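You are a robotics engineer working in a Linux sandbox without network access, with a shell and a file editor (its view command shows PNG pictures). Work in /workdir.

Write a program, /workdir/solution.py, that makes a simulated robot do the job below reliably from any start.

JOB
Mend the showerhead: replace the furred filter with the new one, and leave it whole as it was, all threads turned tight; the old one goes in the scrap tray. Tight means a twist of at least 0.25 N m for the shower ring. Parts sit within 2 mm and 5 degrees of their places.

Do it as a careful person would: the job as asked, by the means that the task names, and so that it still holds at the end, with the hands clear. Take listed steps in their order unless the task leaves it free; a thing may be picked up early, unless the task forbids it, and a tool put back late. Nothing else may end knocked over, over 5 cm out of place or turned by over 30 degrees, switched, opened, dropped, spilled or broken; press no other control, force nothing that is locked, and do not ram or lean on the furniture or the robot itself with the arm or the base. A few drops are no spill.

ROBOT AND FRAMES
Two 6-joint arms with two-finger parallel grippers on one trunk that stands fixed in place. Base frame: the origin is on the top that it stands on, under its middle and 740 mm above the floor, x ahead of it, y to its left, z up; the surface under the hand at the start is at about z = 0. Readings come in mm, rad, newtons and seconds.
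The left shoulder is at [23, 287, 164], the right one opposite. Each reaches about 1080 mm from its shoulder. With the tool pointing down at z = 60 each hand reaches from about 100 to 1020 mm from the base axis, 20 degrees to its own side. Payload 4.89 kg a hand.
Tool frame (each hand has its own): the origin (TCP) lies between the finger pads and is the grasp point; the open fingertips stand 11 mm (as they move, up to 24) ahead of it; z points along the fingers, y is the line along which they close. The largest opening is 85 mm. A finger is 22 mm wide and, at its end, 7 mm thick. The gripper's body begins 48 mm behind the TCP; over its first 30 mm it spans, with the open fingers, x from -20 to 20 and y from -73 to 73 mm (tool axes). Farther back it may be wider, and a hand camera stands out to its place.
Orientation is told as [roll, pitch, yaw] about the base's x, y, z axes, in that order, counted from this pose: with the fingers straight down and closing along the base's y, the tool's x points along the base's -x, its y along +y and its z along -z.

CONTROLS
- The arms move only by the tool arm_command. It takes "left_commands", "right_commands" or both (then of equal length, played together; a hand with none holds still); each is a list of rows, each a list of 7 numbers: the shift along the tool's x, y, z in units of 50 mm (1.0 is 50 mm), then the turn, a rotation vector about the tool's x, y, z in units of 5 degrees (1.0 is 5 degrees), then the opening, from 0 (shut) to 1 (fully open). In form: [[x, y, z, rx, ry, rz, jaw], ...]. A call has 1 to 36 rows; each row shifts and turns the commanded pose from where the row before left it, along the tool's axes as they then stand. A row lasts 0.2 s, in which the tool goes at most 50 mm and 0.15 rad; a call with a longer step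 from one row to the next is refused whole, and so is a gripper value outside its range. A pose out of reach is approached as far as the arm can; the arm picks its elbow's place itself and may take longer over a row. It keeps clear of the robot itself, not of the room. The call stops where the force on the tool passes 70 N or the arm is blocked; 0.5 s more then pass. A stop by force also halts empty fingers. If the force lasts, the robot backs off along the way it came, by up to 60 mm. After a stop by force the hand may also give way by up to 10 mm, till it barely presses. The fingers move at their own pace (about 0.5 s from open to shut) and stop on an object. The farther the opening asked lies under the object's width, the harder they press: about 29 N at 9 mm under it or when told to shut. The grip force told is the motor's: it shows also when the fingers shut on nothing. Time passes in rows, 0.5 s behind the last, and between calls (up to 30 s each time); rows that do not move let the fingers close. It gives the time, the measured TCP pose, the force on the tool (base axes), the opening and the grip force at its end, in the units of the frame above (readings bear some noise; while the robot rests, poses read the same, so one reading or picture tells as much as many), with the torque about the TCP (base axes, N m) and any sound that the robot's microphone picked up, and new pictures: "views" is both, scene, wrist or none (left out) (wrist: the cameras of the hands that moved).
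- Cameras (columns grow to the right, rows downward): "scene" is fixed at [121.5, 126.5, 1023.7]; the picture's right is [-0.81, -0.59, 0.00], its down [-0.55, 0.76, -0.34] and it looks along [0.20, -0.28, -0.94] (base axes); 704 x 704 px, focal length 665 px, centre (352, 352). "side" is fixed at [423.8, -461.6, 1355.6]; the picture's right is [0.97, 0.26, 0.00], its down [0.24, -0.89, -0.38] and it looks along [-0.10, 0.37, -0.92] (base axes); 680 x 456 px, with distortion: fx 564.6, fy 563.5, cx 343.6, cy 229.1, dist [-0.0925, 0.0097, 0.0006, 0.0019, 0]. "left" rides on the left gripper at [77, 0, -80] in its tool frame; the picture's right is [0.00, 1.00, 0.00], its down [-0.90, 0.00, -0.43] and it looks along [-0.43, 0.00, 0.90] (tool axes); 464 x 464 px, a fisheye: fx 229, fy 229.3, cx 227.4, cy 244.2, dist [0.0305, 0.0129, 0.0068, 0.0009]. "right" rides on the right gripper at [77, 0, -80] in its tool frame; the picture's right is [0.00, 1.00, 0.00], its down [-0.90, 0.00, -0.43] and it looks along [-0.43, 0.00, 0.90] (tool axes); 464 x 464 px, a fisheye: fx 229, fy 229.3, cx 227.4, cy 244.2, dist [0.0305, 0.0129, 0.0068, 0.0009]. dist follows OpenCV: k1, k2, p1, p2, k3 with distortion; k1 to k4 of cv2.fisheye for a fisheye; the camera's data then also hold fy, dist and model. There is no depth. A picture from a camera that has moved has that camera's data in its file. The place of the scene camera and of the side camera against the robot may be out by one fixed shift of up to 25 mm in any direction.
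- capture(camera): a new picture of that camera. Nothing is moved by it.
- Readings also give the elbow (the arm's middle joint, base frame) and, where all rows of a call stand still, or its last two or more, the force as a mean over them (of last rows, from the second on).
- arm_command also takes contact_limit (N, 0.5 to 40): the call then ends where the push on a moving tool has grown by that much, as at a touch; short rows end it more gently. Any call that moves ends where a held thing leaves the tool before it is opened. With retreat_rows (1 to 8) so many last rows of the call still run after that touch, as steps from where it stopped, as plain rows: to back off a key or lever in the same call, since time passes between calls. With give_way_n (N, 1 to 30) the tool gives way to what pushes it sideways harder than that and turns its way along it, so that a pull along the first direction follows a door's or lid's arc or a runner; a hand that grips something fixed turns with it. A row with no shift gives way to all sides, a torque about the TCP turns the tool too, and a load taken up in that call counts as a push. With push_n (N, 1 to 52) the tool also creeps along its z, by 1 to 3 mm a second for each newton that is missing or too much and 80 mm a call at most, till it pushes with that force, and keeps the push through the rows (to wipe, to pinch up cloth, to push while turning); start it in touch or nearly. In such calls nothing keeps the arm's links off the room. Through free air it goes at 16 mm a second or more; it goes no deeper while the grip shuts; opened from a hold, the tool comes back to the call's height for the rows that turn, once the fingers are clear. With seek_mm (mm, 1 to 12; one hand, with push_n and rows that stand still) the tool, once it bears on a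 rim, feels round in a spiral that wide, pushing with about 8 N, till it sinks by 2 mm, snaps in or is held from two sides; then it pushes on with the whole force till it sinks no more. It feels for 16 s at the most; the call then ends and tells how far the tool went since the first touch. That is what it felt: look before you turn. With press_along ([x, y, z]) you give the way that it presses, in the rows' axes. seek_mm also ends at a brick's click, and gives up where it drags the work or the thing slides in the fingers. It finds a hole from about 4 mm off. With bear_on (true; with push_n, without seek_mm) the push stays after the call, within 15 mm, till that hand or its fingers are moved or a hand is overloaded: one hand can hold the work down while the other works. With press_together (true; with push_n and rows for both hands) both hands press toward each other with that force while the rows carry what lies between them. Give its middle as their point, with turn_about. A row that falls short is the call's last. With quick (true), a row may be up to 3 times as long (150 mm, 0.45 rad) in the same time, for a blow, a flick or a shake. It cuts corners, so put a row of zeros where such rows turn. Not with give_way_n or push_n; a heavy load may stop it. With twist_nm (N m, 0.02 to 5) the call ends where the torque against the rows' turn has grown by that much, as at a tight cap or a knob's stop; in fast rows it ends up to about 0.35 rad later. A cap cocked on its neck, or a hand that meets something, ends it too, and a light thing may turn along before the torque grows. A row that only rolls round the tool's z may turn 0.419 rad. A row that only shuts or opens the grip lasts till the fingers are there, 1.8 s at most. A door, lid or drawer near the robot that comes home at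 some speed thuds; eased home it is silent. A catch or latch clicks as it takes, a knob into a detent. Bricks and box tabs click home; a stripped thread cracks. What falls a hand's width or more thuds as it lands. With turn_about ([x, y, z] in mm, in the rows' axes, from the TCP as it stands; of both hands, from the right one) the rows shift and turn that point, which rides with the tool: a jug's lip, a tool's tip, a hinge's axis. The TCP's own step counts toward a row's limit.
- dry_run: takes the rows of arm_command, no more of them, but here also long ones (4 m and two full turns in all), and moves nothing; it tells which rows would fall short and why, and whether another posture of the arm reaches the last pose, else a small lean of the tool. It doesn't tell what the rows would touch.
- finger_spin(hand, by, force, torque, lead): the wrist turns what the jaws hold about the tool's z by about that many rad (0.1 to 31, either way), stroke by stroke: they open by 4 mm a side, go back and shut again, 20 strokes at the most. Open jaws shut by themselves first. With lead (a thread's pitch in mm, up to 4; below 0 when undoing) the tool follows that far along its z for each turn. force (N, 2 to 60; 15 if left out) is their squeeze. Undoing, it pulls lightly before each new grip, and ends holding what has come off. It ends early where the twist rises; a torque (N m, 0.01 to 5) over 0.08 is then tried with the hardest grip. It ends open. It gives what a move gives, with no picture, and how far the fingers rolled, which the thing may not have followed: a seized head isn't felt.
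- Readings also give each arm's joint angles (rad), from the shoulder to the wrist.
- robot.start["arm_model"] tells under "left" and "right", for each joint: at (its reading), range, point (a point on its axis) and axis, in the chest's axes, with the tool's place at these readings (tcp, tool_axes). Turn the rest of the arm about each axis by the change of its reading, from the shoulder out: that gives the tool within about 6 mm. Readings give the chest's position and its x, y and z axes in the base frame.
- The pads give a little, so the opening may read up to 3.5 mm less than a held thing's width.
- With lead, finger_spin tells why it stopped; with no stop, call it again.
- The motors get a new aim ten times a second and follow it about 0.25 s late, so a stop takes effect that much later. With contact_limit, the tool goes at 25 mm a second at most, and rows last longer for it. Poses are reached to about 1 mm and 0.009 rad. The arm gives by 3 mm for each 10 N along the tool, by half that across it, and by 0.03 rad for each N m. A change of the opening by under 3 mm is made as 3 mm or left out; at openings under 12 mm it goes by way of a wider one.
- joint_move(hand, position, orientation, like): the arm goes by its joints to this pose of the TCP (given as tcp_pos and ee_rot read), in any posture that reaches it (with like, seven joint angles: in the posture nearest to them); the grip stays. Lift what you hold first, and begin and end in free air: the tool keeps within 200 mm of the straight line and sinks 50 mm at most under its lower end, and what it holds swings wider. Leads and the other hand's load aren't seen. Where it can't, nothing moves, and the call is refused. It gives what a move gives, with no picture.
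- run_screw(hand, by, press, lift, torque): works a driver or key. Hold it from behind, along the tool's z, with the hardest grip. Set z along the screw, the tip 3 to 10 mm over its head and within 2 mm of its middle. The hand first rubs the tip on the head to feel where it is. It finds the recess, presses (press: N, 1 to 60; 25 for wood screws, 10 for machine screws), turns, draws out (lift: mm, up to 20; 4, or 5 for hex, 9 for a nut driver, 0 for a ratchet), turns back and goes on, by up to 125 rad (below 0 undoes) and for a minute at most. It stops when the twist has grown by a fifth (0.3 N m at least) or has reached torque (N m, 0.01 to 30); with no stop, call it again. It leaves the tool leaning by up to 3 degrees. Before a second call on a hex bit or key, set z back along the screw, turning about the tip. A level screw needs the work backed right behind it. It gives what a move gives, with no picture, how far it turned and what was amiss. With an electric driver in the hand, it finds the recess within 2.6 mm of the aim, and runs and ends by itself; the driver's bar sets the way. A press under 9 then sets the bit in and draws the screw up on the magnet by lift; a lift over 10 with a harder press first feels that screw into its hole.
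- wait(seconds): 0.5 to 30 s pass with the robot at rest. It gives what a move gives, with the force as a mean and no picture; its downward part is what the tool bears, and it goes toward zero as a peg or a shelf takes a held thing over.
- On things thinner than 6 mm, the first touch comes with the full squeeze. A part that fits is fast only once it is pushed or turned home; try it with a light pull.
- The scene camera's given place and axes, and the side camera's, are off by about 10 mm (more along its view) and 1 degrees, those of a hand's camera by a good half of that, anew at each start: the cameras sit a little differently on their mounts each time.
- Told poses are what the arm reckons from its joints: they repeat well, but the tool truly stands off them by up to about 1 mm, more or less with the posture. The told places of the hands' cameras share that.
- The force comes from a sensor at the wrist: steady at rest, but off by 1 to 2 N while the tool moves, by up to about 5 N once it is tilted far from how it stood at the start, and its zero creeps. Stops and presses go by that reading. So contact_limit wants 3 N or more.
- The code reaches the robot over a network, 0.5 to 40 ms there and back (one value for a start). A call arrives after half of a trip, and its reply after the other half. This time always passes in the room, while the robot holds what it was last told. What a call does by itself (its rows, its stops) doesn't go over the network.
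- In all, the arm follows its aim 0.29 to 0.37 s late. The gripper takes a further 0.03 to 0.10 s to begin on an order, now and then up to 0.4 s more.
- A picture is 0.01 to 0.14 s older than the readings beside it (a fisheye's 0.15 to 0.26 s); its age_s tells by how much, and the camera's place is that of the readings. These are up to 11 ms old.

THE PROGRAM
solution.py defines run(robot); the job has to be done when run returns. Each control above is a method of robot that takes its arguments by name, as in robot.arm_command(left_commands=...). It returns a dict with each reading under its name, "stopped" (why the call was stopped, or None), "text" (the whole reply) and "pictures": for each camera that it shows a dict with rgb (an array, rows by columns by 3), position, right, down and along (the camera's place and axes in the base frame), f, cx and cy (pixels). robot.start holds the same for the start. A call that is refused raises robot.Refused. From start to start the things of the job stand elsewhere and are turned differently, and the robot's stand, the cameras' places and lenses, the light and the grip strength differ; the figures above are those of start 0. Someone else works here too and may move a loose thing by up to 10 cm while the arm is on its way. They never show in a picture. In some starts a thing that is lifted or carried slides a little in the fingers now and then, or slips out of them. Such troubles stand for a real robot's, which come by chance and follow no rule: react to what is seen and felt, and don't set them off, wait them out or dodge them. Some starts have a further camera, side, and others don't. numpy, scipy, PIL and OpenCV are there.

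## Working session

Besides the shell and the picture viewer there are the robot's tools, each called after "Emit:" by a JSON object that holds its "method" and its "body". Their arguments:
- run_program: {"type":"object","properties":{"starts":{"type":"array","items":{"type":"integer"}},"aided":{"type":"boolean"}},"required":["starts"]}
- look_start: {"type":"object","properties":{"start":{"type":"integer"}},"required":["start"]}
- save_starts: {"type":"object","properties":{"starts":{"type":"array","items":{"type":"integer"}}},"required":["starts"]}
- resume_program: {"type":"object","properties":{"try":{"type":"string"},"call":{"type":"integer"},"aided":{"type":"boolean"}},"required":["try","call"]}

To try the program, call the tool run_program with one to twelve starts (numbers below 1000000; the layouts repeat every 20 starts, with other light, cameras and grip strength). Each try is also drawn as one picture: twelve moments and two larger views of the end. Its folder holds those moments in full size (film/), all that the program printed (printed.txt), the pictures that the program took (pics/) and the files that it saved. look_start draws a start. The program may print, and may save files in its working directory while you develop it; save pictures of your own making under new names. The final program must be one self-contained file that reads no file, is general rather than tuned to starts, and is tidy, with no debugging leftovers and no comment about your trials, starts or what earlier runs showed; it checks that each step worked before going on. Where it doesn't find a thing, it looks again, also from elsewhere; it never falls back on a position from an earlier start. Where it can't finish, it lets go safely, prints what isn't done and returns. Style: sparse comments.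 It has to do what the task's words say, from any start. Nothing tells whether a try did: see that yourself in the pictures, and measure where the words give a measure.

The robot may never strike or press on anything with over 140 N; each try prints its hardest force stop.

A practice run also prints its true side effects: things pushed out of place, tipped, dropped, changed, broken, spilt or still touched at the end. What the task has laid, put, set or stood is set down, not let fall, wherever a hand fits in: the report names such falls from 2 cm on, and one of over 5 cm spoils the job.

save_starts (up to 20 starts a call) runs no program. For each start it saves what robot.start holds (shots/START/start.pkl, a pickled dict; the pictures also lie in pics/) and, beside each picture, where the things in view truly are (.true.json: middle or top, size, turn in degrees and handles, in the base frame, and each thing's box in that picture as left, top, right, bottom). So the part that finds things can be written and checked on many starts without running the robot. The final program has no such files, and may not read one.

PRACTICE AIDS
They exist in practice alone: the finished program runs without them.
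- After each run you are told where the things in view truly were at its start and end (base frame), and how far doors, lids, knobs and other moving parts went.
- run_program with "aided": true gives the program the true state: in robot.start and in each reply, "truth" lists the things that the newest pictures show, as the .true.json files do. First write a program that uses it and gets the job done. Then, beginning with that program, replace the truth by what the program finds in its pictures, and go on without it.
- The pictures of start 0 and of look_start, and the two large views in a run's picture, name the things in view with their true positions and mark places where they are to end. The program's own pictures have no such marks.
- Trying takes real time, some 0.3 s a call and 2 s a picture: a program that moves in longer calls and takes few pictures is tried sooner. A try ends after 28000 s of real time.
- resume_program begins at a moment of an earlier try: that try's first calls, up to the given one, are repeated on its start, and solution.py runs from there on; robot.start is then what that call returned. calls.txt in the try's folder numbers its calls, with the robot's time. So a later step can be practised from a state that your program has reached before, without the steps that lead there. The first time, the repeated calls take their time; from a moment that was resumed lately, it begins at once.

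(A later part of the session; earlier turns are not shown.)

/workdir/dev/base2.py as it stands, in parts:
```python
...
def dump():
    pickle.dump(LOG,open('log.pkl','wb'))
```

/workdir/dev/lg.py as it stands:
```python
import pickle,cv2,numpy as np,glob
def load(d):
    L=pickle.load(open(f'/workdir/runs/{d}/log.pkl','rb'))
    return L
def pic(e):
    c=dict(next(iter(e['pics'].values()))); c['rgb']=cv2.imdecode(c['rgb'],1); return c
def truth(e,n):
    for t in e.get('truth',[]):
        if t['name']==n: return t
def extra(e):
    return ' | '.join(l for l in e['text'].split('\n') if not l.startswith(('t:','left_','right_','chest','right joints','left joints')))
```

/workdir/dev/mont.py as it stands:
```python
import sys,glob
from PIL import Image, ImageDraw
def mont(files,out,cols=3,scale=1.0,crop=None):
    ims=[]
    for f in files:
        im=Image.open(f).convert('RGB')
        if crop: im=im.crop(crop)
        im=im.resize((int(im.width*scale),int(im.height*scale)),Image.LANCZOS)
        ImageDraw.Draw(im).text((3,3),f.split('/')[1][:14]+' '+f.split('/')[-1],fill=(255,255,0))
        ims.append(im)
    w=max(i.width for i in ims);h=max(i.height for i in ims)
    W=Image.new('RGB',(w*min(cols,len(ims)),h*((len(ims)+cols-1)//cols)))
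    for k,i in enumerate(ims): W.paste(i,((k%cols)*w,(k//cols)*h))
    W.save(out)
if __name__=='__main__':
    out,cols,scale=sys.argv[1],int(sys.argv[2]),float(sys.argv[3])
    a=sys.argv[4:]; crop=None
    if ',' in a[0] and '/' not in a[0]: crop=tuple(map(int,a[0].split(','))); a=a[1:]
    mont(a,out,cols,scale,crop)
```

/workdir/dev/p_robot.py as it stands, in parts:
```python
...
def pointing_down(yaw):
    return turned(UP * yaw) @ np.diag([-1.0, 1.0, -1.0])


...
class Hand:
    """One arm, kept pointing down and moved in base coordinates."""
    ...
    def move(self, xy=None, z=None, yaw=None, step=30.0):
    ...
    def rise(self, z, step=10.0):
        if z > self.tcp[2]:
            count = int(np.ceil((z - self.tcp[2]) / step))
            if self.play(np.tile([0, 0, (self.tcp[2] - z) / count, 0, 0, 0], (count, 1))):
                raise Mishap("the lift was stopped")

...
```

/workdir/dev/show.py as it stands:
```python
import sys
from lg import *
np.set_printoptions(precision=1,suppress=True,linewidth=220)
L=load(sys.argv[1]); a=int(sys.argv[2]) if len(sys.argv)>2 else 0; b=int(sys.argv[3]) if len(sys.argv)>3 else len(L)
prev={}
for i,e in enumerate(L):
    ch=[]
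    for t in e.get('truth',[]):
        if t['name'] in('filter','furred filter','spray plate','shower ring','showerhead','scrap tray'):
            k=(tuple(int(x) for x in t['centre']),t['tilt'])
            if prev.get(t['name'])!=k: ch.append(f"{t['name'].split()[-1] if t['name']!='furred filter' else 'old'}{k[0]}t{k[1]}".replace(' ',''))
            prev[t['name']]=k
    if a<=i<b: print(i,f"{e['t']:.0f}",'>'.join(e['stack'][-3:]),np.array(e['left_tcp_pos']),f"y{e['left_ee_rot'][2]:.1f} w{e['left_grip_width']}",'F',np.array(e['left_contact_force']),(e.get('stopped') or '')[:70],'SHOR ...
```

```bash
cd /workdir/dev && python3 -c "
import pickle,numpy as np
st=pickle.load(open('../shots/0/start.pkl','rb'))
import pprint; pprint.pprint(st['arm_model'],width=200)
import json,glob
for s in (0,4,12):
    T={}
    for f in glob.glob(f'../shots/{s}/pics/*.true.json'):
        j=json.load(open(f))
        for t in (j if isinstance(j,list) else j.get('things',j)): T[t['name']]=t
    for n,t in T.items():
        if 'letter' in n or 'leaflet' in n: print(s,n,t.get('centre'),t.get('size'),t.get('foot_top_z'))
"; ls ../runs/009_start34/film; python3 mont.py /tmp/a.png 2 1 ../start0/pics/000_side.png $(ls ../runs/009_start34/film/* | tail -1)
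```

```text
{'left': {'at': [0.27, 0.12392, 0.00017, 1.64829, 1.77203, 1.56818, 0.26616],
          'axis': [[0.0, 0.0, -1.0], [0.2667, 0.9638, 0.0], [0.0, 0.0, 0.0], [0.2667, 0.9638, 0.0], [-0.2667, -0.9638, 0.0], [0.9638, -0.2667, -0.0002], [0.0009, 0.0025, 1.0]],
          'point': [[60.0, 420.0, 0.0], [23.2, 287.0, 0.0], [23.2, 287.0, 0.0], [108.8, 399.2, 421.8], [478.9, 296.8, 343.3], [445.1, 174.4, 343.3], [541.4, 147.5, 243.3]],
          'range': [[-2.96706, 2.96706], [-1.65806, 1.95477], [0.0, 0.0], [0.03491, 2.86234], [-1.15192, 4.76475], [-2.96706, 2.96706], [-3.05433, 3.05433]],
          'slides': [False, False, False, False, False, False, False],
          'tcp': [541.2, 147.2, 101.2],
          'tool_axes': [[-1.0, 0.0038, 0.0009], [0.0038, 1.0, -0.0025], [-0.0009, -0.0025, -1.0]]},
 'right': {'at': [-0.23422, 0.15481, 0.0, 1.63223, 1.78617, 1.57202, -0.23492],
           'axis': [[0.0, 0.0, 1.0], [0.2321, 0.9727, 0.0], [0.0, 0.0, 0.0], [0.2321, 0.9727, 0.0], [-0.2321, -0.9727, 0.0], [-0.9727, 0.2321, 0.0009], [-0.0012, -0.0009, -1.0]],
           'point': [[60.0, -420.0, 0.0], [92.0, -285.8, 0.0], [92.0, -285.8, 0.0], [125.4, -428.4, 419.9], [497.8, -517.3, 335.8], [527.3, -393.7, 335.8], [624.4, -417.0, 235.7]],
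           'range': [[-2.96706, 2.96706], [-1.65806, 1.95477], [0.0, 0.0], [0.03491, 2.86234], [-1.15192, 4.76475], [-2.96706, 2.96706], [-3.05433, 3.05433]],
           'slides': [False, False, False, False, False, False, False],
           'tcp': [624.3, -417.2, 93.7],
           'tool_axes': [[-1.0, -0.0006, 0.0012], [-0.0006, 1.0, -0.0009], [-0.0012, -0.0009, -1.0]]}}
0 showerhead leaflet [631.0, -12.0, 133.0] [420.0, 193.0, 265.0] [0.0, 265.0]
0 letter box door of flat 7 [262.0, -646.0, 267.0] None None
0 letter flap of flat 7 [262.0, -646.0, 300.0] None None
0 letter box door of flat 5 [262.0, -646.0, 392.0] None None
4 showerhead leaflet [591.0, 55.0, 133.0] [420.0, 193.0, 265.0] [0.0, 265.0]
12 showerhead leaflet [541.0, -12.0, 133.0] [420.0, 193.0, 265.0] [0.0, 265.0]
00_0s.png
01_14s.png
02_22s.png
03_36s.png
04_42s.png
05_113s.png
06_121s.png
07_135s.png
08_143s.png
09_159s.png
10_168s.png
11_188s.png
```

View /tmp/a.png

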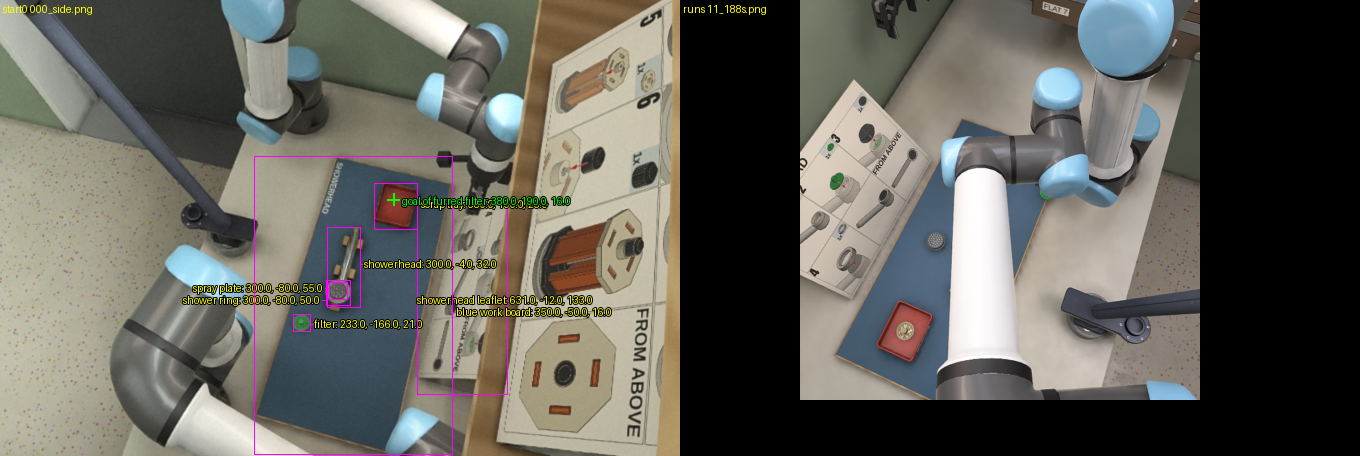

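```bash
cd /workdir/dev && ls ../shots/4/pics ../shots/12/pics ../shots/9/pics | grep png; python3 mont.py /tmp/a.png 3 0.75 ../shots/4/pics/*scene.png ../shots/4/pics/*side.png ../shots/4/pics/*right.png ../shots/12/pics/*scene.png ../shots/12/pics/*side.png ../shots/12/pics/*left.png ../shots/0/pics/*right.png ../shots/12/pics/*right.png ../shots/8/pics/*scene.png 2>&1 | tail -1
```

```text
000_left.png
000_right.png
000_scene.png
000_side.png
000_left.png
000_right.png
000_scene.png
000_side.png
000_left.png
000_right.png
000_scene.png
000_side.png
```

View /tmp/a.png

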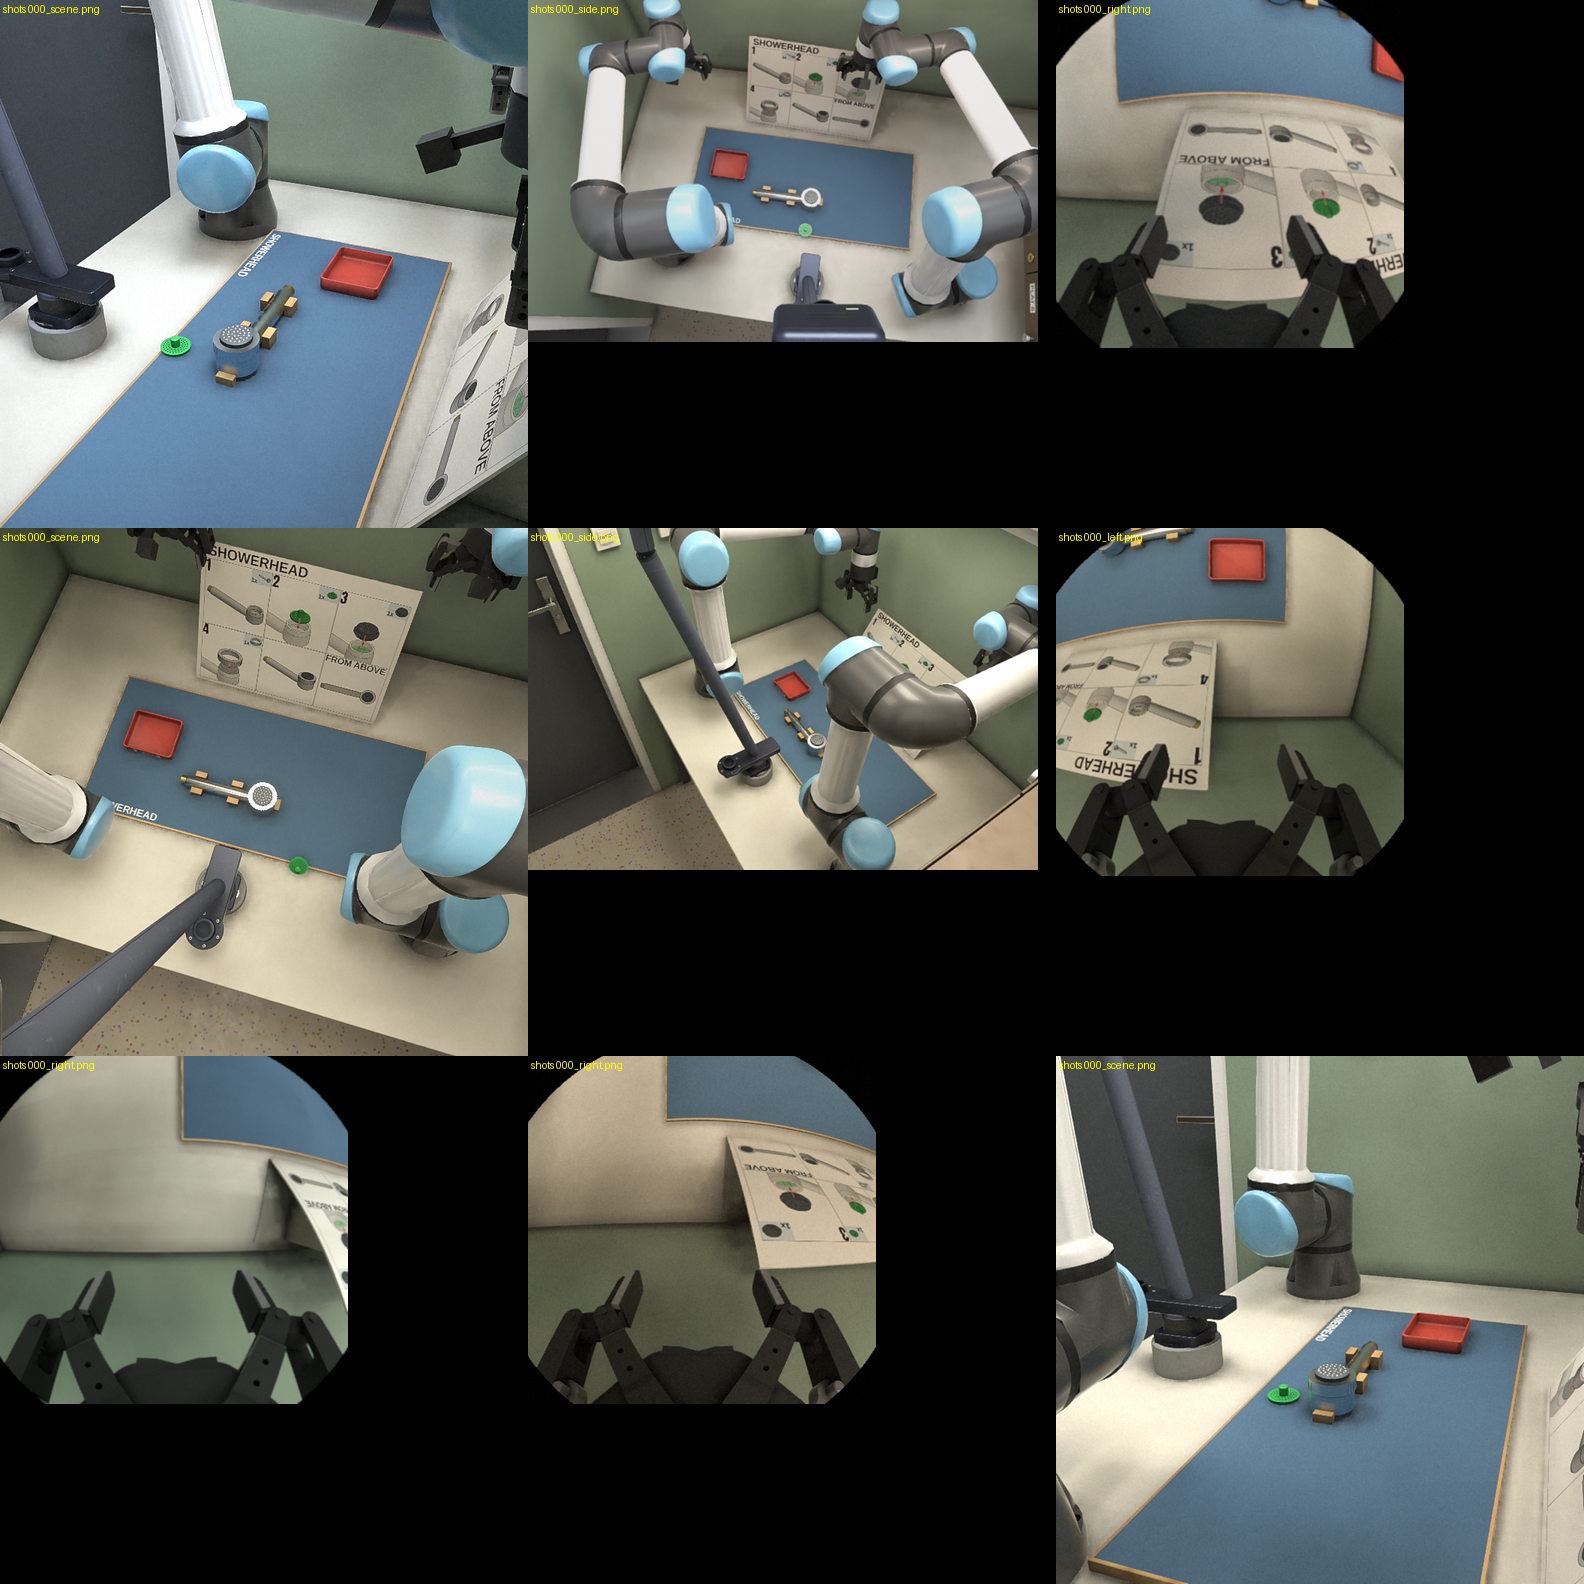

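```bash
cd /workdir/dev
cat > e5.py <<'E'


def run(robot):
    L, R = Hand(robot, "left"), Hand(robot, "right")
    out = {}
    L.rise(310); L.move((300, 100), 300, 0.0); L.move((300, 100), 105, 0.0)
    R.rise(330)
    for park in ((400, -280, 450), (335, -295, 500), (290, -290, 560)):
        try: R.move(park[:2], park[2], 0.0)
        except Mishap as m: print(m, R.reply['text'][-200:])
        print(park, R.tcp, R.reply['right_joint angles'], R.reply['right_elbow'])
        for x in (80, 130, 180, 230, 300, 400, 470):
            for y in (-370, -320, -270, -200, -130):
                for yaw in (0, -np.pi / 2, -np.pi):
                    d = (np.array([x, y, 105]) - L.tcp) @ L.tool / 50
                    rows = [[0, 0, 0, 0, 0, float(-np.degrees(yaw) / 10), 0.4]] * 2
                    d = (np.array([x, y, 105]) - L.tcp) @ pointing_down(yaw) / 50
                    rows += [[*map(float, d), 0, 0, 0, 0.4], [0, 0, 1.3, 0, 0, 0, 0.4]]
                    r = robot.dry_run(left_commands=rows)
                    out[park, x, y, round(yaw, 1)] = r
    import pickle; pickle.dump(out, open('dry.pkl', 'wb'))
    print(r)
E
cat p_vision.py p_robot.py e5.py > ../solution.py
```

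```text
(no output)
```

Emit:
{"method": "run_program", "body": {"starts": [4], "aided": true}}

```text
start 4: the program ran to its end; ended at 17 s after 322 calls; force stops 0; side effects: none; picture: runs/010_start4/film.png
truly, at the start (base frame, mm): filter middle [157.0, 24.0, 21.0], turned 12.0 degrees; spray plate middle [250.0, 20.0, 55.0], turned -90.0 degrees; shower ring middle [250.0, 20.0, 50.0], turned -90.0 degrees; scrap top [330.0, 290.0, 16.0], turned -90.0 degrees; showerhead leaflet middle [591.0, 55.0, 133.0], turned -92.0 degrees; scrap tray middle [330.0, 290.0, 23.0], turned -90.0 degrees; blue work board middle [300.0, 50.0, 16.0], turned -90.0 degrees; showerhead middle [250.0, 96.0, 32.0], turned -90.0 degrees
truly, at the end (base frame, mm): filter middle [157.0, 24.0, 21.0], turned 12.0 degrees; spray plate middle [250.0, 20.0, 55.0], turned -90.0 degrees; shower ring middle [250.0, 20.0, 50.0], turned -90.0 degrees; scrap top [330.0, 290.0, 16.0], turned -90.0 degrees; showerhead middle [250.0, 96.0, 32.0], turned -90.0 degrees; blue work board middle [300.0, 50.0, 16.0], turned -90.0 degrees; scrap tray middle [330.0, 290.0, 23.0], turned -90.0 degrees; showerhead leaflet middle [591.0, 55.0, 133.0], turned -92.0 degrees; letter flap of flat 5 middle [212.0, -546.0, 425.0], turned to -0.0 degrees (shut 0.0, open 80.0); letter box door of flat 5 middle [212.0, -546.0, 392.0], turned to 0.0 degrees (shut 0.0, open 88.0); letter box lock of flat 5 middle [112.0, -560.0, 375.0], turned to 0.0 degrees (shut 0.0, open 90.0); letter flap of flat 7 middle [212.0, -546.0, 300.0], turned to -0.0 degrees (shut 0.0, open 80.0); letter box door of flat 7 middle [212.0, -546.0, 267.0], turned to 0.0 degrees (shut 0.0, open 88.0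); restaurant leaflet middle [235.0, -655.0, 341.0], its own corners [[283.0, -577.0, 341.0], [179.0, -583.0, 341.0], [187.0, -733.0, 341.0], [291.0, -727.0, 341.0]], 100% lying open; letter box lock of flat 7 middle [112.0, -560.0, 250.0], turned to 0.0 degrees (shut 0.0, open 90.0)
truly, parts that move: letter box door of flat 5 turns from 0 (shut) to 88 (open) degrees: 0 at the start, 0 to 0 on the way, 0 at the end; letter flap of flat 7 turns from 0 (shut) to 80 (open) degrees: -0 at the start, -0 to -0 on the way, -0 at the end; letter box door of flat 7 turns from 0 (shut) to 88 (open) degrees: 0 at the start, 0 to 0 on the way, 0 at the end; letter box lock of flat 7 turns from 0 (shut) to 90 (open) degrees: 0 at the start, 0 to 0 on the way, 0 at the end; letter flap of flat 5 turns from 0 (shut) to 80 (open) degrees: -0 at the start, -0 to -0 on the way, -0 at the end; letter box lock of flat 5 turns from 0 (shut) to 90 (open) degrees: 0 at the start, 0 to 0 on the way, 0 at the end
(400, -280, 450) [ 399.3 -280.   449.7] [0.017, -0.312, 0.0, 1.564, 1.253, 1.571, 0.017] [-71.0, -415.0, 568.1]
(335, -295, 500) [ 335.2 -294.8  500. ] [-0.031, -0.419, 0.0, 1.485, 1.068, 1.573, -0.031] [-112.1, -408.1, 552.0]
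(290, -290, 560) [ 290.1 -289.3  560.6] [-0.014, -0.417, 0.0, 1.295, 0.873, 1.573, -0.009] [-111.9, -411.1, 552.9]
{'stopped': None, 'text': 'every row is in reach', 'every row is in reach': '', 'truth': [{'name': 'filter', 'centre': [157.0, 24.0, 21.0], 'size': [41.0, 41.0, 18.0], 'yaw': 12.0, 'tilt': 0, 'foot_top_z': [12.0, 30.0]}, {'name': 'spray plate', 'centre': [250.0, 20.0, 55.0], 'size': [49.0, 49.0, 18.0], 'yaw': -90.0, 'tilt': 0, 'foot_top_z': [46.0, 64.0]}, {'name': 'shower ring', 'centre': [250.0, 20.0, 50.0], 'size': [58.0, 58.0, 15.0], 'yaw': -90.0, 'tilt': 0, 'foot_top_z': [43.0, 58.0]}, {'name': 'scrap', 'top': [330.0, 290.0, 16.0], 'size': [104.0, 84.0], 'yaw': -90.0}, {'name': 'showerhead', 'centre': [250.0, 96.0, 32.0], 'size': [207.0, 54.0, 40.0], 'yaw': -90.0, 'tilt': 0, 'foot_top_z': [12.0, 52.0]}, {'name': 'blue work board', 'centre': [300.0, 50.0, 16.0], 'size': [700.0, 320.0, 32.0], 'yaw': -90.0, 'tilt': 0, 'foot_top_z': [0.0, 32.0]}, {'name': 'scrap tray', 'centre': [330.0, 290.0, 23.0], 'size': [110.0, 90.0, 22.0], 'yaw': -90.0, 'tilt': 0, 'foot_top_z': [12.0, 34.0]}, {'name': 'showerhead leaflet', 'centre': [591.0, 55.0, 133.0], 'size': [420.0, 193.0, 265.0], 'yaw': -92.0, 'tilt': 0, 'foot_top_z': [0.0, 265.0]}, {'name': 'letter box door of flat 5', 'centre': [212.0, -546.0, 392.0], 'handles': [[189.0, -527.0, 375.0]], 'moves': 'turns', 'axis': [0.0, 0.0, -1.0], 'pivot': [345.0, -545.0, 339.0], 'now': 0.0, 'shut_open': [0.0, 88.0]}, {'name': 'letter flap of flat 7', 'centre': [212.0, -546.0, 300.0], 'handles': [[212.0, -545.0, 294.0]], 'moves': 'turns', 'axis': [-1.0, 0.0, 0.0], 'pivot': [345.0, -546.0, 314.0], 'now': -0.0, 'shut_open': [0.0, 80.0]}, {'name': 'letter box door of flat 7', 'centre': [212.0, -546.0, 267.0], 'handles': [[189.0, -527.0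, 250.0]], 'moves': 'turns', 'axis': [0.0, 0.0, -1.0], 'pivot': [345.0, -545.0, 214.0], 'now': 0.0, 'shut_open': [0.0, 88.0]}, {'name': 'letter box lock of flat 7', 'centre': [112.0, -560.0, 250.0], 'handles': [[114.0, -542.0, 250.0]], 'moves': 'turns', 'axis': [0.0, -1.0, 0.0], 'pivot': [114.0, -545.0, 250.0], 'now': 0.0, 'shut_open': [0.0, 90.0]}], 'pictures': {}}
```

```bash
cd /workdir/dev && cat > t12.py <<'E'
import pickle,sys,re
o=pickle.load(open(f'../runs/{sys.argv[1]}/dry.pkl','rb'))
parks=sorted({k[0] for k in o}); xs=sorted({k[1] for k in o}); ys=sorted({k[2] for k in o})
for p in parks:
    print(p,'   y:',ys)
    for x in xs:
        def c(t): return '.' if 'every row' in t else ('A' if 'other arm' in t else 'B' if 'body' in t else '?')
        print(f'{x:4d} ','  '.join(''.join(c(o[p,x,y,w]['text']) for w in (0,-1.6,-3.1)) for y in ys))
ts=[v['text'] for v in o.values() if 'every' not in v['text']]
print(ts[0]); print(ts[-1]); print([k for k in o[next(k for k in o if 'every' not in o[k]['text'])] if k!='truth'])
E
python3 t12.py 010_start4
```

```text
(290, -290, 560)    y: [-370, -320, -270, -200, -130]
  80  AAA  AAA  AAA  AAA  A..
 130  AAA  AAA  AAA  AAA  ...
 180  AAA  AAA  AAA  A..  ...
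 230  A..  A..  A..  ...  ...
 300  ...  ...  ...  ...  ...
 400  ...  ...  ...  ...  ...
 470  ...  ...  ...  ...  ...
(335, -295, 500)    y: [-370, -320, -270, -200, -130]
  80  AAA  AAA  AAA  AAA  ...
 130  AAA  AAA  AAA  AAA  ...
 180  AAA  AAA  AAA  A..  ...
 230  A..  A..  A..  ...  ...
 300  ...  ...  ...  ...  ...
 400  ...  ...  ...  ...  ...
 470  ...  ...  ...  ...  ...
(400, -280, 450)    y: [-370, -320, -270, -200, -130]
  80  AAA  AAA  AAA  AAA  ...
 130  AAA  AAA  AAA  AAA  ...
 180  AAA  AAA  AAA  A..  ...
 230  A..  A..  A..  ...  ...
 300  ...  ...  ...  ...  ...
 400  ...  ...  ...  ...  ...
 470  ...  ...  ...  ...  ...
left hand would fall short: row 3, 4 (row 3: the arm would meet the other arm; short by 200.0 mm and 0.0 rad; no clear posture reaches the last pose from here)
left hand would fall short: row 4 (row 4: the arm would meet the other arm; short by 65.0 mm and 0.0 rad; no clear posture reaches the last pose from here; it does with the tool turned by [-0.192, 0.192, 0.0] rad about the base axes)
['stopped', 'text', 'left hand would fall short', 'pictures']
```

```bash
cd /workdir/dev && sed -i 's/for park in .*/for park in ((140, -190, 690), (40, -190, 700)):/; s/    print(r)$//; s/for x in (80, 130, 180, 230, 300, 400, 470)/for x in (80, 130, 180, 230, 400)/; s/for y in (-370, -320, -270, -200, -130)/for y in (-370, -320, -270, -200, -130, -60, 20)/' e5.py && cat p_vision.py p_robot.py e5.py > ../solution.py
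```

```text
(no output)
```

Emit:
{"method": "run_program", "body": {"starts": [4], "aided": true}}

```text
start 4: the program ran to its end; ended at 17 s after 216 calls; force stops 0; side effects: none; picture: runs/011_start4/film.png
truly, at the start (base frame, mm): filter middle [157.0, 24.0, 21.0], turned 12.0 degrees; spray plate middle [250.0, 20.0, 55.0], turned -90.0 degrees; shower ring middle [250.0, 20.0, 50.0], turned -90.0 degrees; scrap top [330.0, 290.0, 16.0], turned -90.0 degrees; showerhead leaflet middle [591.0, 55.0, 133.0], turned -92.0 degrees; scrap tray middle [330.0, 290.0, 23.0], turned -90.0 degrees; blue work board middle [300.0, 50.0, 16.0], turned -90.0 degrees; showerhead middle [250.0, 96.0, 32.0], turned -90.0 degrees
truly, at the end (base frame, mm): filter middle [157.0, 24.0, 21.0], turned 12.0 degrees; spray plate middle [250.0, 20.0, 55.0], turned -90.0 degrees; shower ring middle [250.0, 20.0, 50.0], turned -90.0 degrees; scrap top [330.0, 290.0, 16.0], turned -90.0 degrees; showerhead middle [250.0, 96.0, 32.0], turned -90.0 degrees; blue work board middle [300.0, 50.0, 16.0], turned -90.0 degrees; scrap tray middle [330.0, 290.0, 23.0], turned -90.0 degrees; showerhead leaflet middle [591.0, 55.0, 133.0], turned -92.0 degrees
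(140, -190, 690) [ 138.8 -190.   689.8] [0.661, -0.178, 0.0, 0.651, 0.475, 1.574, 0.66] [-4.0, -460.9, 582.3]
(40, -190, 700) [  40.2 -189.1  700.2] [1.04, -0.157, 0.0, 0.571, 0.407, 1.571, 1.04] [20.0, -473.9, 583.9]
```

```bash
cd /workdir/dev && python3 t12.py 011_start4; python3 show.py 009_start28 128 200 | cut -c1-185
```

```text
(40, -190, 700)    y: [-370, -320, -270, -200, -130, -60, 20]
  80  AAA  AAA  A.A  ...  ...  ...  BB.
 130  AAA  AAA  ...  ...  ...  ...  ...
 180  AAA  ...  ...  ...  ...  ...  ...
 230  ...  ...  ...  ...  ...  ...  ...
 400  ...  ...  ...  ...  ...  ...  ...
(140, -190, 690)    y: [-370, -320, -270, -200, -130, -60, 20]
  80  AAA  AAA  AAA  ...  ...  ...  BB.
 130  AAA  AAA  A..  ...  ...  ...  ...
 180  AAA  A..  ...  ...  ...  ...  ...
 230  A..  ...  ...  ...  ...  ...  ...
 400  ...  ...  ...  ...  ...  ...  ...
left hand would fall short: row 3, 4 (row 3: the arm would meet the other arm; short by 125.0 mm and 0.0 rad; no clear posture reaches the last pose from here)
left hand would fall short: row 4 (row 4: the arm would meet the other arm; short by 57.0 mm and 0.0 rad; no clear posture reaches the last pose from here; it does with the tool turned by [-0.262, 0.0, 0.0] rad about the base axes)
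['stopped', 'text', 'left hand would fall short', 'pictures']
128 262 pick>settle>move [ 315.8 -194.    53.6] y-0.0 w75.6 F [ 0.5  0.  -0.2]    
129 265 bring>pick>lower [ 315.8 -193.8   33.2] y-0.0 w75.6 F [-0.2 -0.1  0.3]    
130 266 pick>clasp>fingers [ 315.8 -193.8   33.5] y-0.0 w57.2 F [-0.2  0.1  1.8]    ring(316,-194,20)t0
131 268 insert>carry>rise [ 315.8 -194.1   71.5] y-0.0 w57.2 F [ 0.  -0.8 -0.9]    ring(316,-194,57)t0
132 269 insert>carry>move [ 315.8 -194.2   71.4] y-0.0 w57.2 F [ 0.2 -0.6 -0.6]    ring(316,-194,57)t1
133 271 insert>carry>move [321.8 -80.6  71.5] y-0.0 w57.2 F [-0.5 -1.  -0.5]    ring(322,-81,58)t1
134 272 bring>insert>look [321.7 -80.9  71.5] y-0.0 w57.2 F [-0.3 -1.1 -0.4]    
135 274 insert>carry>rise [321.4 -80.8  92.1] y-0.0 w57.2 F [ 0.1 -0.1 -1.1]    ring(322,-81,78)t1
136 274 insert>carry>move [321.4 -80.9  91.7] y-0.0 w57.2 F [ 0.1  0.1 -1.3]    ring(322,-81,77)t0
137 276 insert>carry>move [249.5 -81.   91.5] y-0.0 w56.4 F [ 0.6 -0.4 -0.5]    ring(249,-81,77)t0
138 277 insert>settle>move [249.7 -80.7  91. ] y-0.0 w56.4 F [ 0.5 -0.4 -0.3]    ring(250,-81,77)t0
139 281 bring>insert>lower [249.8 -80.6  73.3] y-0.0 w56.4 F [ 0.6 -0.2  0.4] stopped in row 18 (left hand): the force on the tool changed by as muc   ring(250,-81,59)t1
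140 282 bring>insert>rise [249.7 -80.5  76.2] y-0.0 w56.4 F [ 0.  -0.3  0. ]    ring(250,-81,62)t1
141 282 insert>settle>move [250.2 -80.3  76.1] y-0.0 w56.4 F [ 0.1  0.  -0.6]    ring(251,-81,62)t0
142 283 insert>settle>move [250.7 -81.4  74.8] y-0.0 w56.4 F [ 0.  -0.3 -0.4]    ring(251,-82,61)t0
143 284 insert>settle>move [250.5 -80.6  76.4] y-0.0 w56.4 F [ 0.3 -0.3 -0.6]    ring(250,-81,62)t0
144 286 bring>insert>lower [250.7 -80.7  73.4] y-0.0 w56.4 F [ 0.2 -0.3  0.4] stopped in row 5 (left hand): the force on the tool changed by as much   ring(251,-81,59)t1
145 287 bring>insert>rise [250.6 -80.7  76.2] y-0.0 w56.4 F [ 0.1 -0.1 -0.5]    ring(250,-81,62)t1
146 288 insert>settle>move [249.  -80.1  75.9] y-0.0 w56.4 F [ 0.3 -0.9 -0.3]    ring(249,-80,62)t0
147 288 insert>settle>move [250.1 -80.   75.8] y-0.0 w56.4 F [ 0.5 -0.6 -0.7]    ring(250,-80,62)t1
148 290 bring>insert>lower [250.4 -80.   73.6] y-0.0 w56.4 F [ 0.9 -0.3  0.5] stopped in row 5 (left hand): the force on the tool changed by as much   ring(250,-80,59)t1
149 291 bring>insert>rise [250.3 -79.9  75.8] y-0.0 w56.4 F [ 0.7 -0.6 -0.8]    ring(250,-80,62)t1
150 292 insert>settle>move [249.1 -80.1  75.9] y-0.0 w56.4 F [ 0.8 -0.6 -0.5]    ring(249,-80,62)t1
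151 293 bring>insert>lower [249.2 -80.2  73.5] y0.0 w56.4 F [ 0.2 -0.3 -0.5] stopped in row 6 (left hand): the force on the tool changed by as much   ring(249,-81,59)t1
152 294 bring>insert>rise [249.1 -80.2  76.5] y0.0 w56.4 F [ 0.2 -0.1 -0.9]    ring(249,-81,62)t0
153 295 insert>settle>move [249.1 -80.3  76.1] y0.0 w56.4 F [ 0.  -0.2 -0.9]    ring(249,-81,62)t1
154 296 insert>settle>move [248.4 -81.6  75.9] y0.0 w56.4 F [-0.3 -0.1 -0.3]    plate(249,-81,55)t0 ring(249,-82,62)t1
155 297 insert>settle>move [249.  -80.3  75.8] y0.0 w56.4 F [-0.2 -0.2 -1.1]    ring(249,-81,62)t0
156 298 bring>insert>lower [248.9 -80.6  73.7] y0.0 w56.4 F [ 0.  -0.4  0.6] stopped in row 5 (left hand): the force on the tool changed by as much   ring(249,-81,59)t0
157 299 bring>insert>rise [249.  -80.4  76.1] y0.0 w56.4 F [ 0.  -0.3 -1. ]    ring(249,-81,62)t0
158 300 insert>settle>move [249.4 -81.7  76.3] y0.0 w56.4 F [ 0.4  0.2 -0.6]    ring(249,-82,62)t1
159 301 insert>settle>move [249.4 -81.8  76.2] y0.0 w56.4 F [ 0.1  0.2 -0.9]    ring(249,-82,62)t0
160 302 insert>settle>move [249.1 -80.5  76. ] y0.0 w56.4 F [ 0.2 -0.1 -1. ]    ring(249,-81,62)t1
161 303 bring>insert>lower [249.1 -81.   73.5] y0.0 w56.4 F [ 0.2 -0.4 -0.2] stopped in row 5 (left hand): the force on the tool changed by as much   ring(249,-81,59)t1
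162 304 bring>insert>rise [249.2 -80.9  75.7] y0.0 w56.4 F [ 0.7  0.1 -1. ]    ring(249,-81,62)t1
163 305 insert>settle>move [249.5 -81.7  76.8] y0.0 w56.4 F [ 0.  -0.3 -0.7]    ring(249,-82,63)t1
164 306 insert>settle>move [250.3 -81.4  75.5] y0.0 w56.4 F [ 0.   0.4 -0.8]    plate(250,-81,55)t0 ring(250,-82,61)t0
165 306 insert>settle>move [250.2 -81.4  75.3] y0.0 w56.4 F [ 0.4  0.1 -0.8]    ring(250,-82,61)t1
166 308 bring>insert>lower [250.3 -81.4  73.7] y0.0 w56.4 F [-0.1  0.2  0.2] stopped in row 5 (left hand): the force on the tool changed by as much   ring(250,-82,59)t1
167 309 bring>insert>rise [250.3 -81.4  76. ] y0.0 w56.4 F [-0.1 -0.8 -1.2]    ring(250,-82,62)t1
168 310 insert>settle>move [249.9 -80.4  75.9] y0.0 w56.4 F [ 0.  -0.7 -0.9]    ring(250,-81,62)t1
169 310 insert>settle>move [251.7 -81.7  77.1] y0.0 w56.4 F [-0.4 -0.3 -0.9]    ring(252,-82,63)t0
170 311 insert>settle>move [251.  -80.   76.4] y0.0 w56.4 F [ 0.4 -1.4  1.8]    plate(250,-80,55)t0 ring(251,-80,62)t0
171 313 bring>insert>lower [251.  -79.8  75.8] y0.0 w56.4 F [ 0.  -0.6 -0.7] stopped in row 4 (left hand): the force on the tool changed by as much   plate(251,-80,55)t0 ring(251,-80,62
172 314 bring>insert>rise [251.3 -80.   79.1] y0.0 w56.4 F [ 0.8 -0.1 -0.8]    ring(251,-80,65)t2
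173 314 insert>settle>move [250.2 -80.1  78. ] y0.0 w56.4 F [ 0.7 -0.1 -1.1]    ring(250,-80,64)t2
174 315 insert>settle>move [250.2 -80.1  78.1] y0.0 w56.4 F [ 0.5 -0.1 -0.7]    
175 316 insert>settle>move [251.  -79.8  78.8] y0.0 w56.4 F [ 0.2  0.1 -1.1]    ring(251,-80,65)t1
176 318 bring>insert>lower [250.9 -79.8  73.3] y0.0 w56.4 F [-0.2  0.1  0.6] stopped in row 7 (left hand): the force on the tool changed by as much   plate(250,-80,55)t0 ring(251,-80,59
177 319 bring>insert>rise [250.9 -79.4  76.2] y0.0 w56.4 F [-0.6  0.  -0.6]    plate(251,-80,55)t0 ring(251,-80,62)t1
178 320 insert>settle>move [250. -80.  76.] y0.0 w56.4 F [ 0.2  0.2 -0.6]    ring(250,-80,62)t2
179 321 insert>settle>move [249.7 -79.1  75.9] y0.0 w56.4 F [ 0.3 -0.4 -0.4]    plate(250,-80,55)t0 ring(250,-79,62)t2
180 321 insert>settle>move [249.7 -79.1  75.8] y0.0 w56.4 F [ 0.4 -0.1 -0.7]    
181 323 bring>insert>lower [249.8 -79.3  73.6] y0.0 w56.4 F [ 0.1 -0.1 -0.9] stopped in row 4 (left hand): the force on the tool changed by as much   ring(250,-79,60)t2
182 324 bring>insert>rise [249.6 -79.2  76.6] y0.0 w56.4 F [ 0.5 -0.6 -0.9]    ring(250,-79,63)t2
183 324 insert>settle>move [248.7 -79.4  75.5] y0.0 w56.4 F [ 0.6 -0.4 -0.6]    plate(249,-80,55)t0 ring(249,-80,61)t2
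184 326 bring>insert>lower [248.6 -79.7  74.4] y0.0 w56.4 F [ 0.  -0.7  0.3] stopped in row 4 (left hand): the force on the tool changed by as much   ring(249,-80,60)t2
185 327 bring>insert>rise [248.8 -79.5  76.5] y0.0 w56.4 F [ 0.3 -0.8 -0.6]    ring(249,-80,63)t2
186 327 insert>settle>move [248.9 -80.3  77.4] y0.0 w56.4 F [ 0.5 -0.5 -0.7]    ring(249,-81,63)t1
187 328 insert>settle>move [248.3 -80.9  77. ] y0.0 w56.4 F [0.7 0.1 0.5]    ring(248,-81,63)t1
188 329 insert>settle>move [248.  -80.1  77.2] y0.0 w56.4 F [ 0.4 -0.2 -0.4]    plate(248,-79,55)t0 ring(248,-80,63)t2
189 330 bring>insert>lower [248. -80.  77.] y0.0 w56.4 F [ 0.1 -0.1 -0.3] stopped in row 3 (left hand): the force on the tool changed by as much   plate(249,-79,55)t0 ring(248,-80,63)t1
190 331 bring>insert>rise [248.2 -79.9  79.5] y0.0 w56.4 F [ 0.9  0.3 -1.5]    ring(248,-80,65)t1
191 332 insert>settle>move [248.3 -81.   79.5] y0.0 w56.4 F [ 0.   0.3 -1.2]    ring(248,-81,65)t1
192 333 bring>insert>lower [248.1 -81.2  76.7] y0.0 w56.4 F [-0.3 -0.3  0.5] stopped in row 5 (left hand): the force on the tool changed by as much   ring(248,-81,63)t1
193 334 bring>insert>rise [248.3 -80.9  79.1] y0.0 w56.4 F [-0.5 -0.4 -0.4]    ring(248,-81,65)t1
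194 335 insert>settle>move [248.5 -82.3  79. ] y0.0 w56.4 F [ 0.1 -0.4 -0.7]    ring(249,-82,65)t1
195 336 insert>settle>move [248.6 -82.3  79. ] y0.0 w56.4 F [-0.1 -0.1 -0.3]    
196 337 insert>settle>move [249.6 -82.1  79.9] y0.0 w56.4 F [-0.3 -0.7 -0.6]    ring(249,-82,66)t1
197 338 bring>insert>lower [249.4 -81.9  77. ] y0.0 w56.4 F [ 0.1 -0.9  0.3] stopped in row 6 (left hand): the force on the tool changed by as much   ring(249,-82,63)t1
198 339 bring>insert>rise [249.5 -81.9  79.4] y0.0 w56.4 F [ 0.  -0.7 -0.7]    plate(248,-79,55)t0 ring(249,-82,65)t1
199 340 insert>settle>move [249.4 -81.9  79.3] y0.0 w56.4 F [ 0.  -0.7 -0.1]    
```

View /workdir/runs/011_start4/film.png

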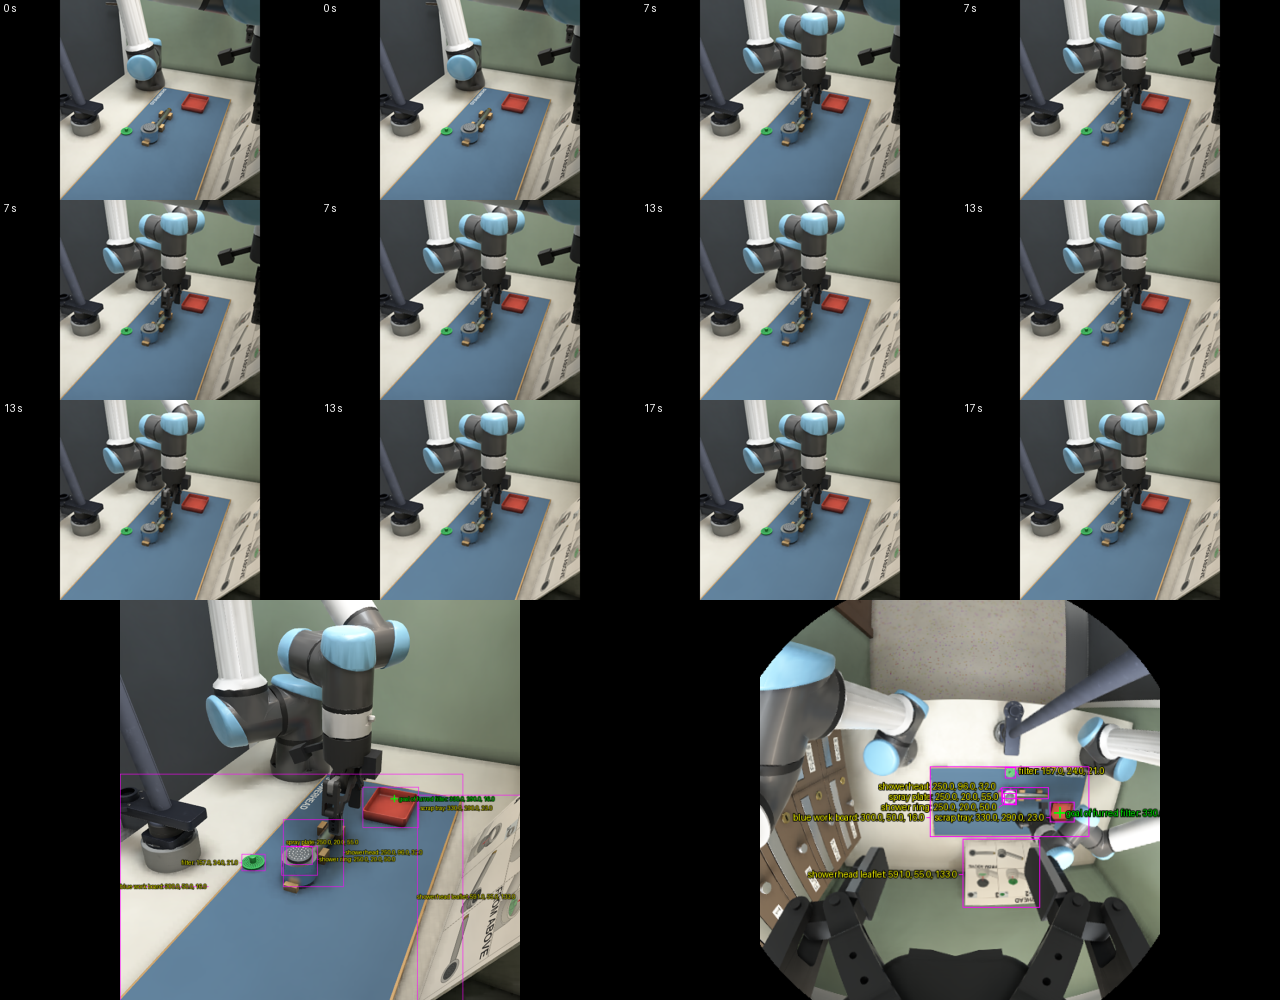

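```bash
cd /workdir/dev; python3 show.py 009_start28 | grep -E "insert>lower|spin|clasp" | awk '{print $1,$3,$4,$5,$6,$7,$NF}' | tail -32 | cut -c1-100; for s in 32 24 38; do python3 show.py 009_start$s | grep -E "insert>lower|spin" | awk '{print $1,$3,$4,$5,$6,$7,$NF}'| cut -c1-100; echo; done
```

```text
273 bring>insert>lower [250.8 -78.4 74.3] y0.0 ring(250,-79,60)t0
278 bring>insert>lower [250.2 -77.3 74.2] y0.0 ring(250,-78,59)t0
281 bring>insert>lower [249.4 -77.9 74.6] y0.0 ring(249,-78,60)t0
285 bring>insert>lower [248.4 -77.8 74.3] y0.0 ring(248,-78,60)t0
288 bring>insert>lower [247.6 -78.5 74.4] y0.0 showerhead(250,-4,32)t0
293 bring>insert>lower [247.7 -80.1 74.5] y0.0 ring(247,-81,60)t0
298 bring>insert>lower [247.6 -80.5 74.4] y0.0 ring(247,-81,60)t0
303 bring>insert>lower [248.6 -80.7 74.5] y0.0 ring(248,-81,60)t0
308 bring>insert>lower [249.4 -80.2 74.4] y0.0 ring(249,-80,59)t0
326 pick>clasp>fingers [ 300.3 -201.5 33.6] ring(300,-201,20)t0
335 bring>insert>lower [249.1 -80.2 76.4] y-0.5 ring(249,-81,59)t0
340 bring>insert>lower [250.1 -80.2 76.4] y-0.5 ring(250,-80,59)t0
345 bring>insert>lower [249.8 -79. 76.2] y-0.5 ring(250,-79,59)t0
349 bring>insert>lower [248.9 -79.5 76. ] ring(249,-80,59)t0
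354 bring>insert>lower [248.5 -80.3 76.4] y-0.5 ring(249,-81,60)t0
359 bring>insert>lower [249.2 -81.2 76.6] y-0.5 ring(249,-81,60)t1
364 bring>insert>lower [249.4 -81.2 76.7] y-0.5 ring(249,-81,60)t1
369 bring>insert>lower [250.8 -79.6 79.3] y-0.5 ring(251,-80,62)t0
374 bring>insert>lower [250.2 -78.9 79.4] y-0.5 ring(250,-79,62)t0
378 bring>insert>lower [249.1 -78.5 79.4] y-0.5 ring(249,-79,63)t0
381 bring>insert>lower [248.2 -78.6 79.4] y-0.5 ring(248,-79,63)t0
386 bring>insert>lower [247.3 -80. 79.2] y-0.5 ring(247,-80,63)t0
391 bring>insert>lower [247.4 -79.9 79.3] y-0.5 ring(248,-80,62)t0
396 bring>insert>lower [248.8 -80.7 78.7] y-0.5 ring(249,-81,62)t0
399 bring>insert>lower [249. -81.7 79.3] y-0.5 ring(249,-82,62)t0
404 bring>insert>lower [250. -81.2 76.5] y-0.5 ring(250,-82,60)t0
422 pick>clasp>fingers [ 300.9 -201.4 33.4] 0.2]
433 bring>insert>lower [248.6 -80.3 73.7] y-0.5 ring(249,-81,60)t1
436 bring>insert>lower [249.6 -80.1 73.3] y-0.5 ring(250,-81,60)t0
441 bring>insert>lower [249.1 -79.2 73.8] y-0.5 ring(250,-80,60)t1
445 bring>insert>lower [248.2 -79.6 68.6] y-0.5 ring(249,-80,54)t0
455 tighten>spin [248.6 -80.1 64.1] y-2.3 showerhead(249,-3,32)t0
29 unscrew>spin [200.2 -29.8 74.8] y1.6 showerhead(200,47,32)t0
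127 bring>insert>lower [200.4 -29.5 68.8] y0.0 filter(200,-30,43)t0
152 bring>insert>lower [200.6 -29.5 79.8] y-2.6 plate(201,-29,55)t0
175 bring>insert>lower [201.5 -29.6 68.2] y0.0 ring(201,-30,55)t0
186 tighten>spin [200. -29. 66.1] y-2.6 ring(199,-29,50)t0

29 unscrew>spin [248.4 19.4 74.9] y1.7 ring(249,20,60)t0
97 bring>insert>lower [248.7 19.8 69.2] y-2.6 filter(249,20,43)t0
120 bring>insert>lower [249.6 18.8 79.3] y0.0 plate(249,19,55)t0
144 bring>insert>lower [250.1 18.9 75.2] y0.0 ring(250,19,60)t0
149 bring>insert>lower [250.6 18.3 75.3] y0.0 ring(251,18,60)t1
154 bring>insert>lower [250.1 19.8 74.7] y0.0 ring(250,20,59)t1
159 bring>insert>lower [249.5 19.3 70.2] y0.0 ring(250,20,55)t0
168 tighten>spin [248.2 19.2 64.7] y-2.4 showerhead(250,97,32)t0

27 unscrew>spin [299.7 -29.7 75.2] y1.7 showerhead(300,47,32)t0
95 bring>insert>lower [300.2 -29.4 70.5] y0.5 filter(300,-29,43)t0
133 bring>insert>lower [299.5 -29.8 79.3] y-0.0 plate(300,-30,55)t0
175 bring>insert>lower [300.9 -29.3 73. ] ring(301,-29,59)t2
180 bring>insert>lower [300.9 -30.2 73.1] y0.0 ring(301,-30,59)t2
185 bring>insert>lower [300.6 -28.7 73.8] y0.0 ring(301,-29,60)t2
188 bring>insert>lower [299.7 -28.8 74. ] ring(300,-29,60)t0
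193 bring>insert>lower [298.8 -29.5 76.1] y0.0 ring(299,-29,62)t1
196 bring>insert>lower [300. -30.4 76. ] ring(300,-30,62)t2
201 bring>insert>lower [300.9 -29.7 75.9] y0.0 ring(301,-30,62)t0
206 bring>insert>lower [301.8 -29.4 75.5] y0.0 ring(302,-29,62)t4
211 bring>insert>lower [301.1 -28.5 74. ] ring(301,-29,60)t3
216 bring>insert>lower [299.6 -28.9 73.1] y0.0 ring(300,-29,60)t0
221 bring>insert>lower [299.1 -27.9 73.3] y0.0 ring(299,-28,60)t0
226 bring>insert>lower [299.2 -29.3 73.2] y0.0 ring(299,-29,60)t0
231 bring>insert>lower [299. -29.7 68.3] y0.0 showerhead(299,47,32)t0
241 tighten>spin [298.7 -29.3 65.2] y-2.4 showerhead(300,48,32)t0
```

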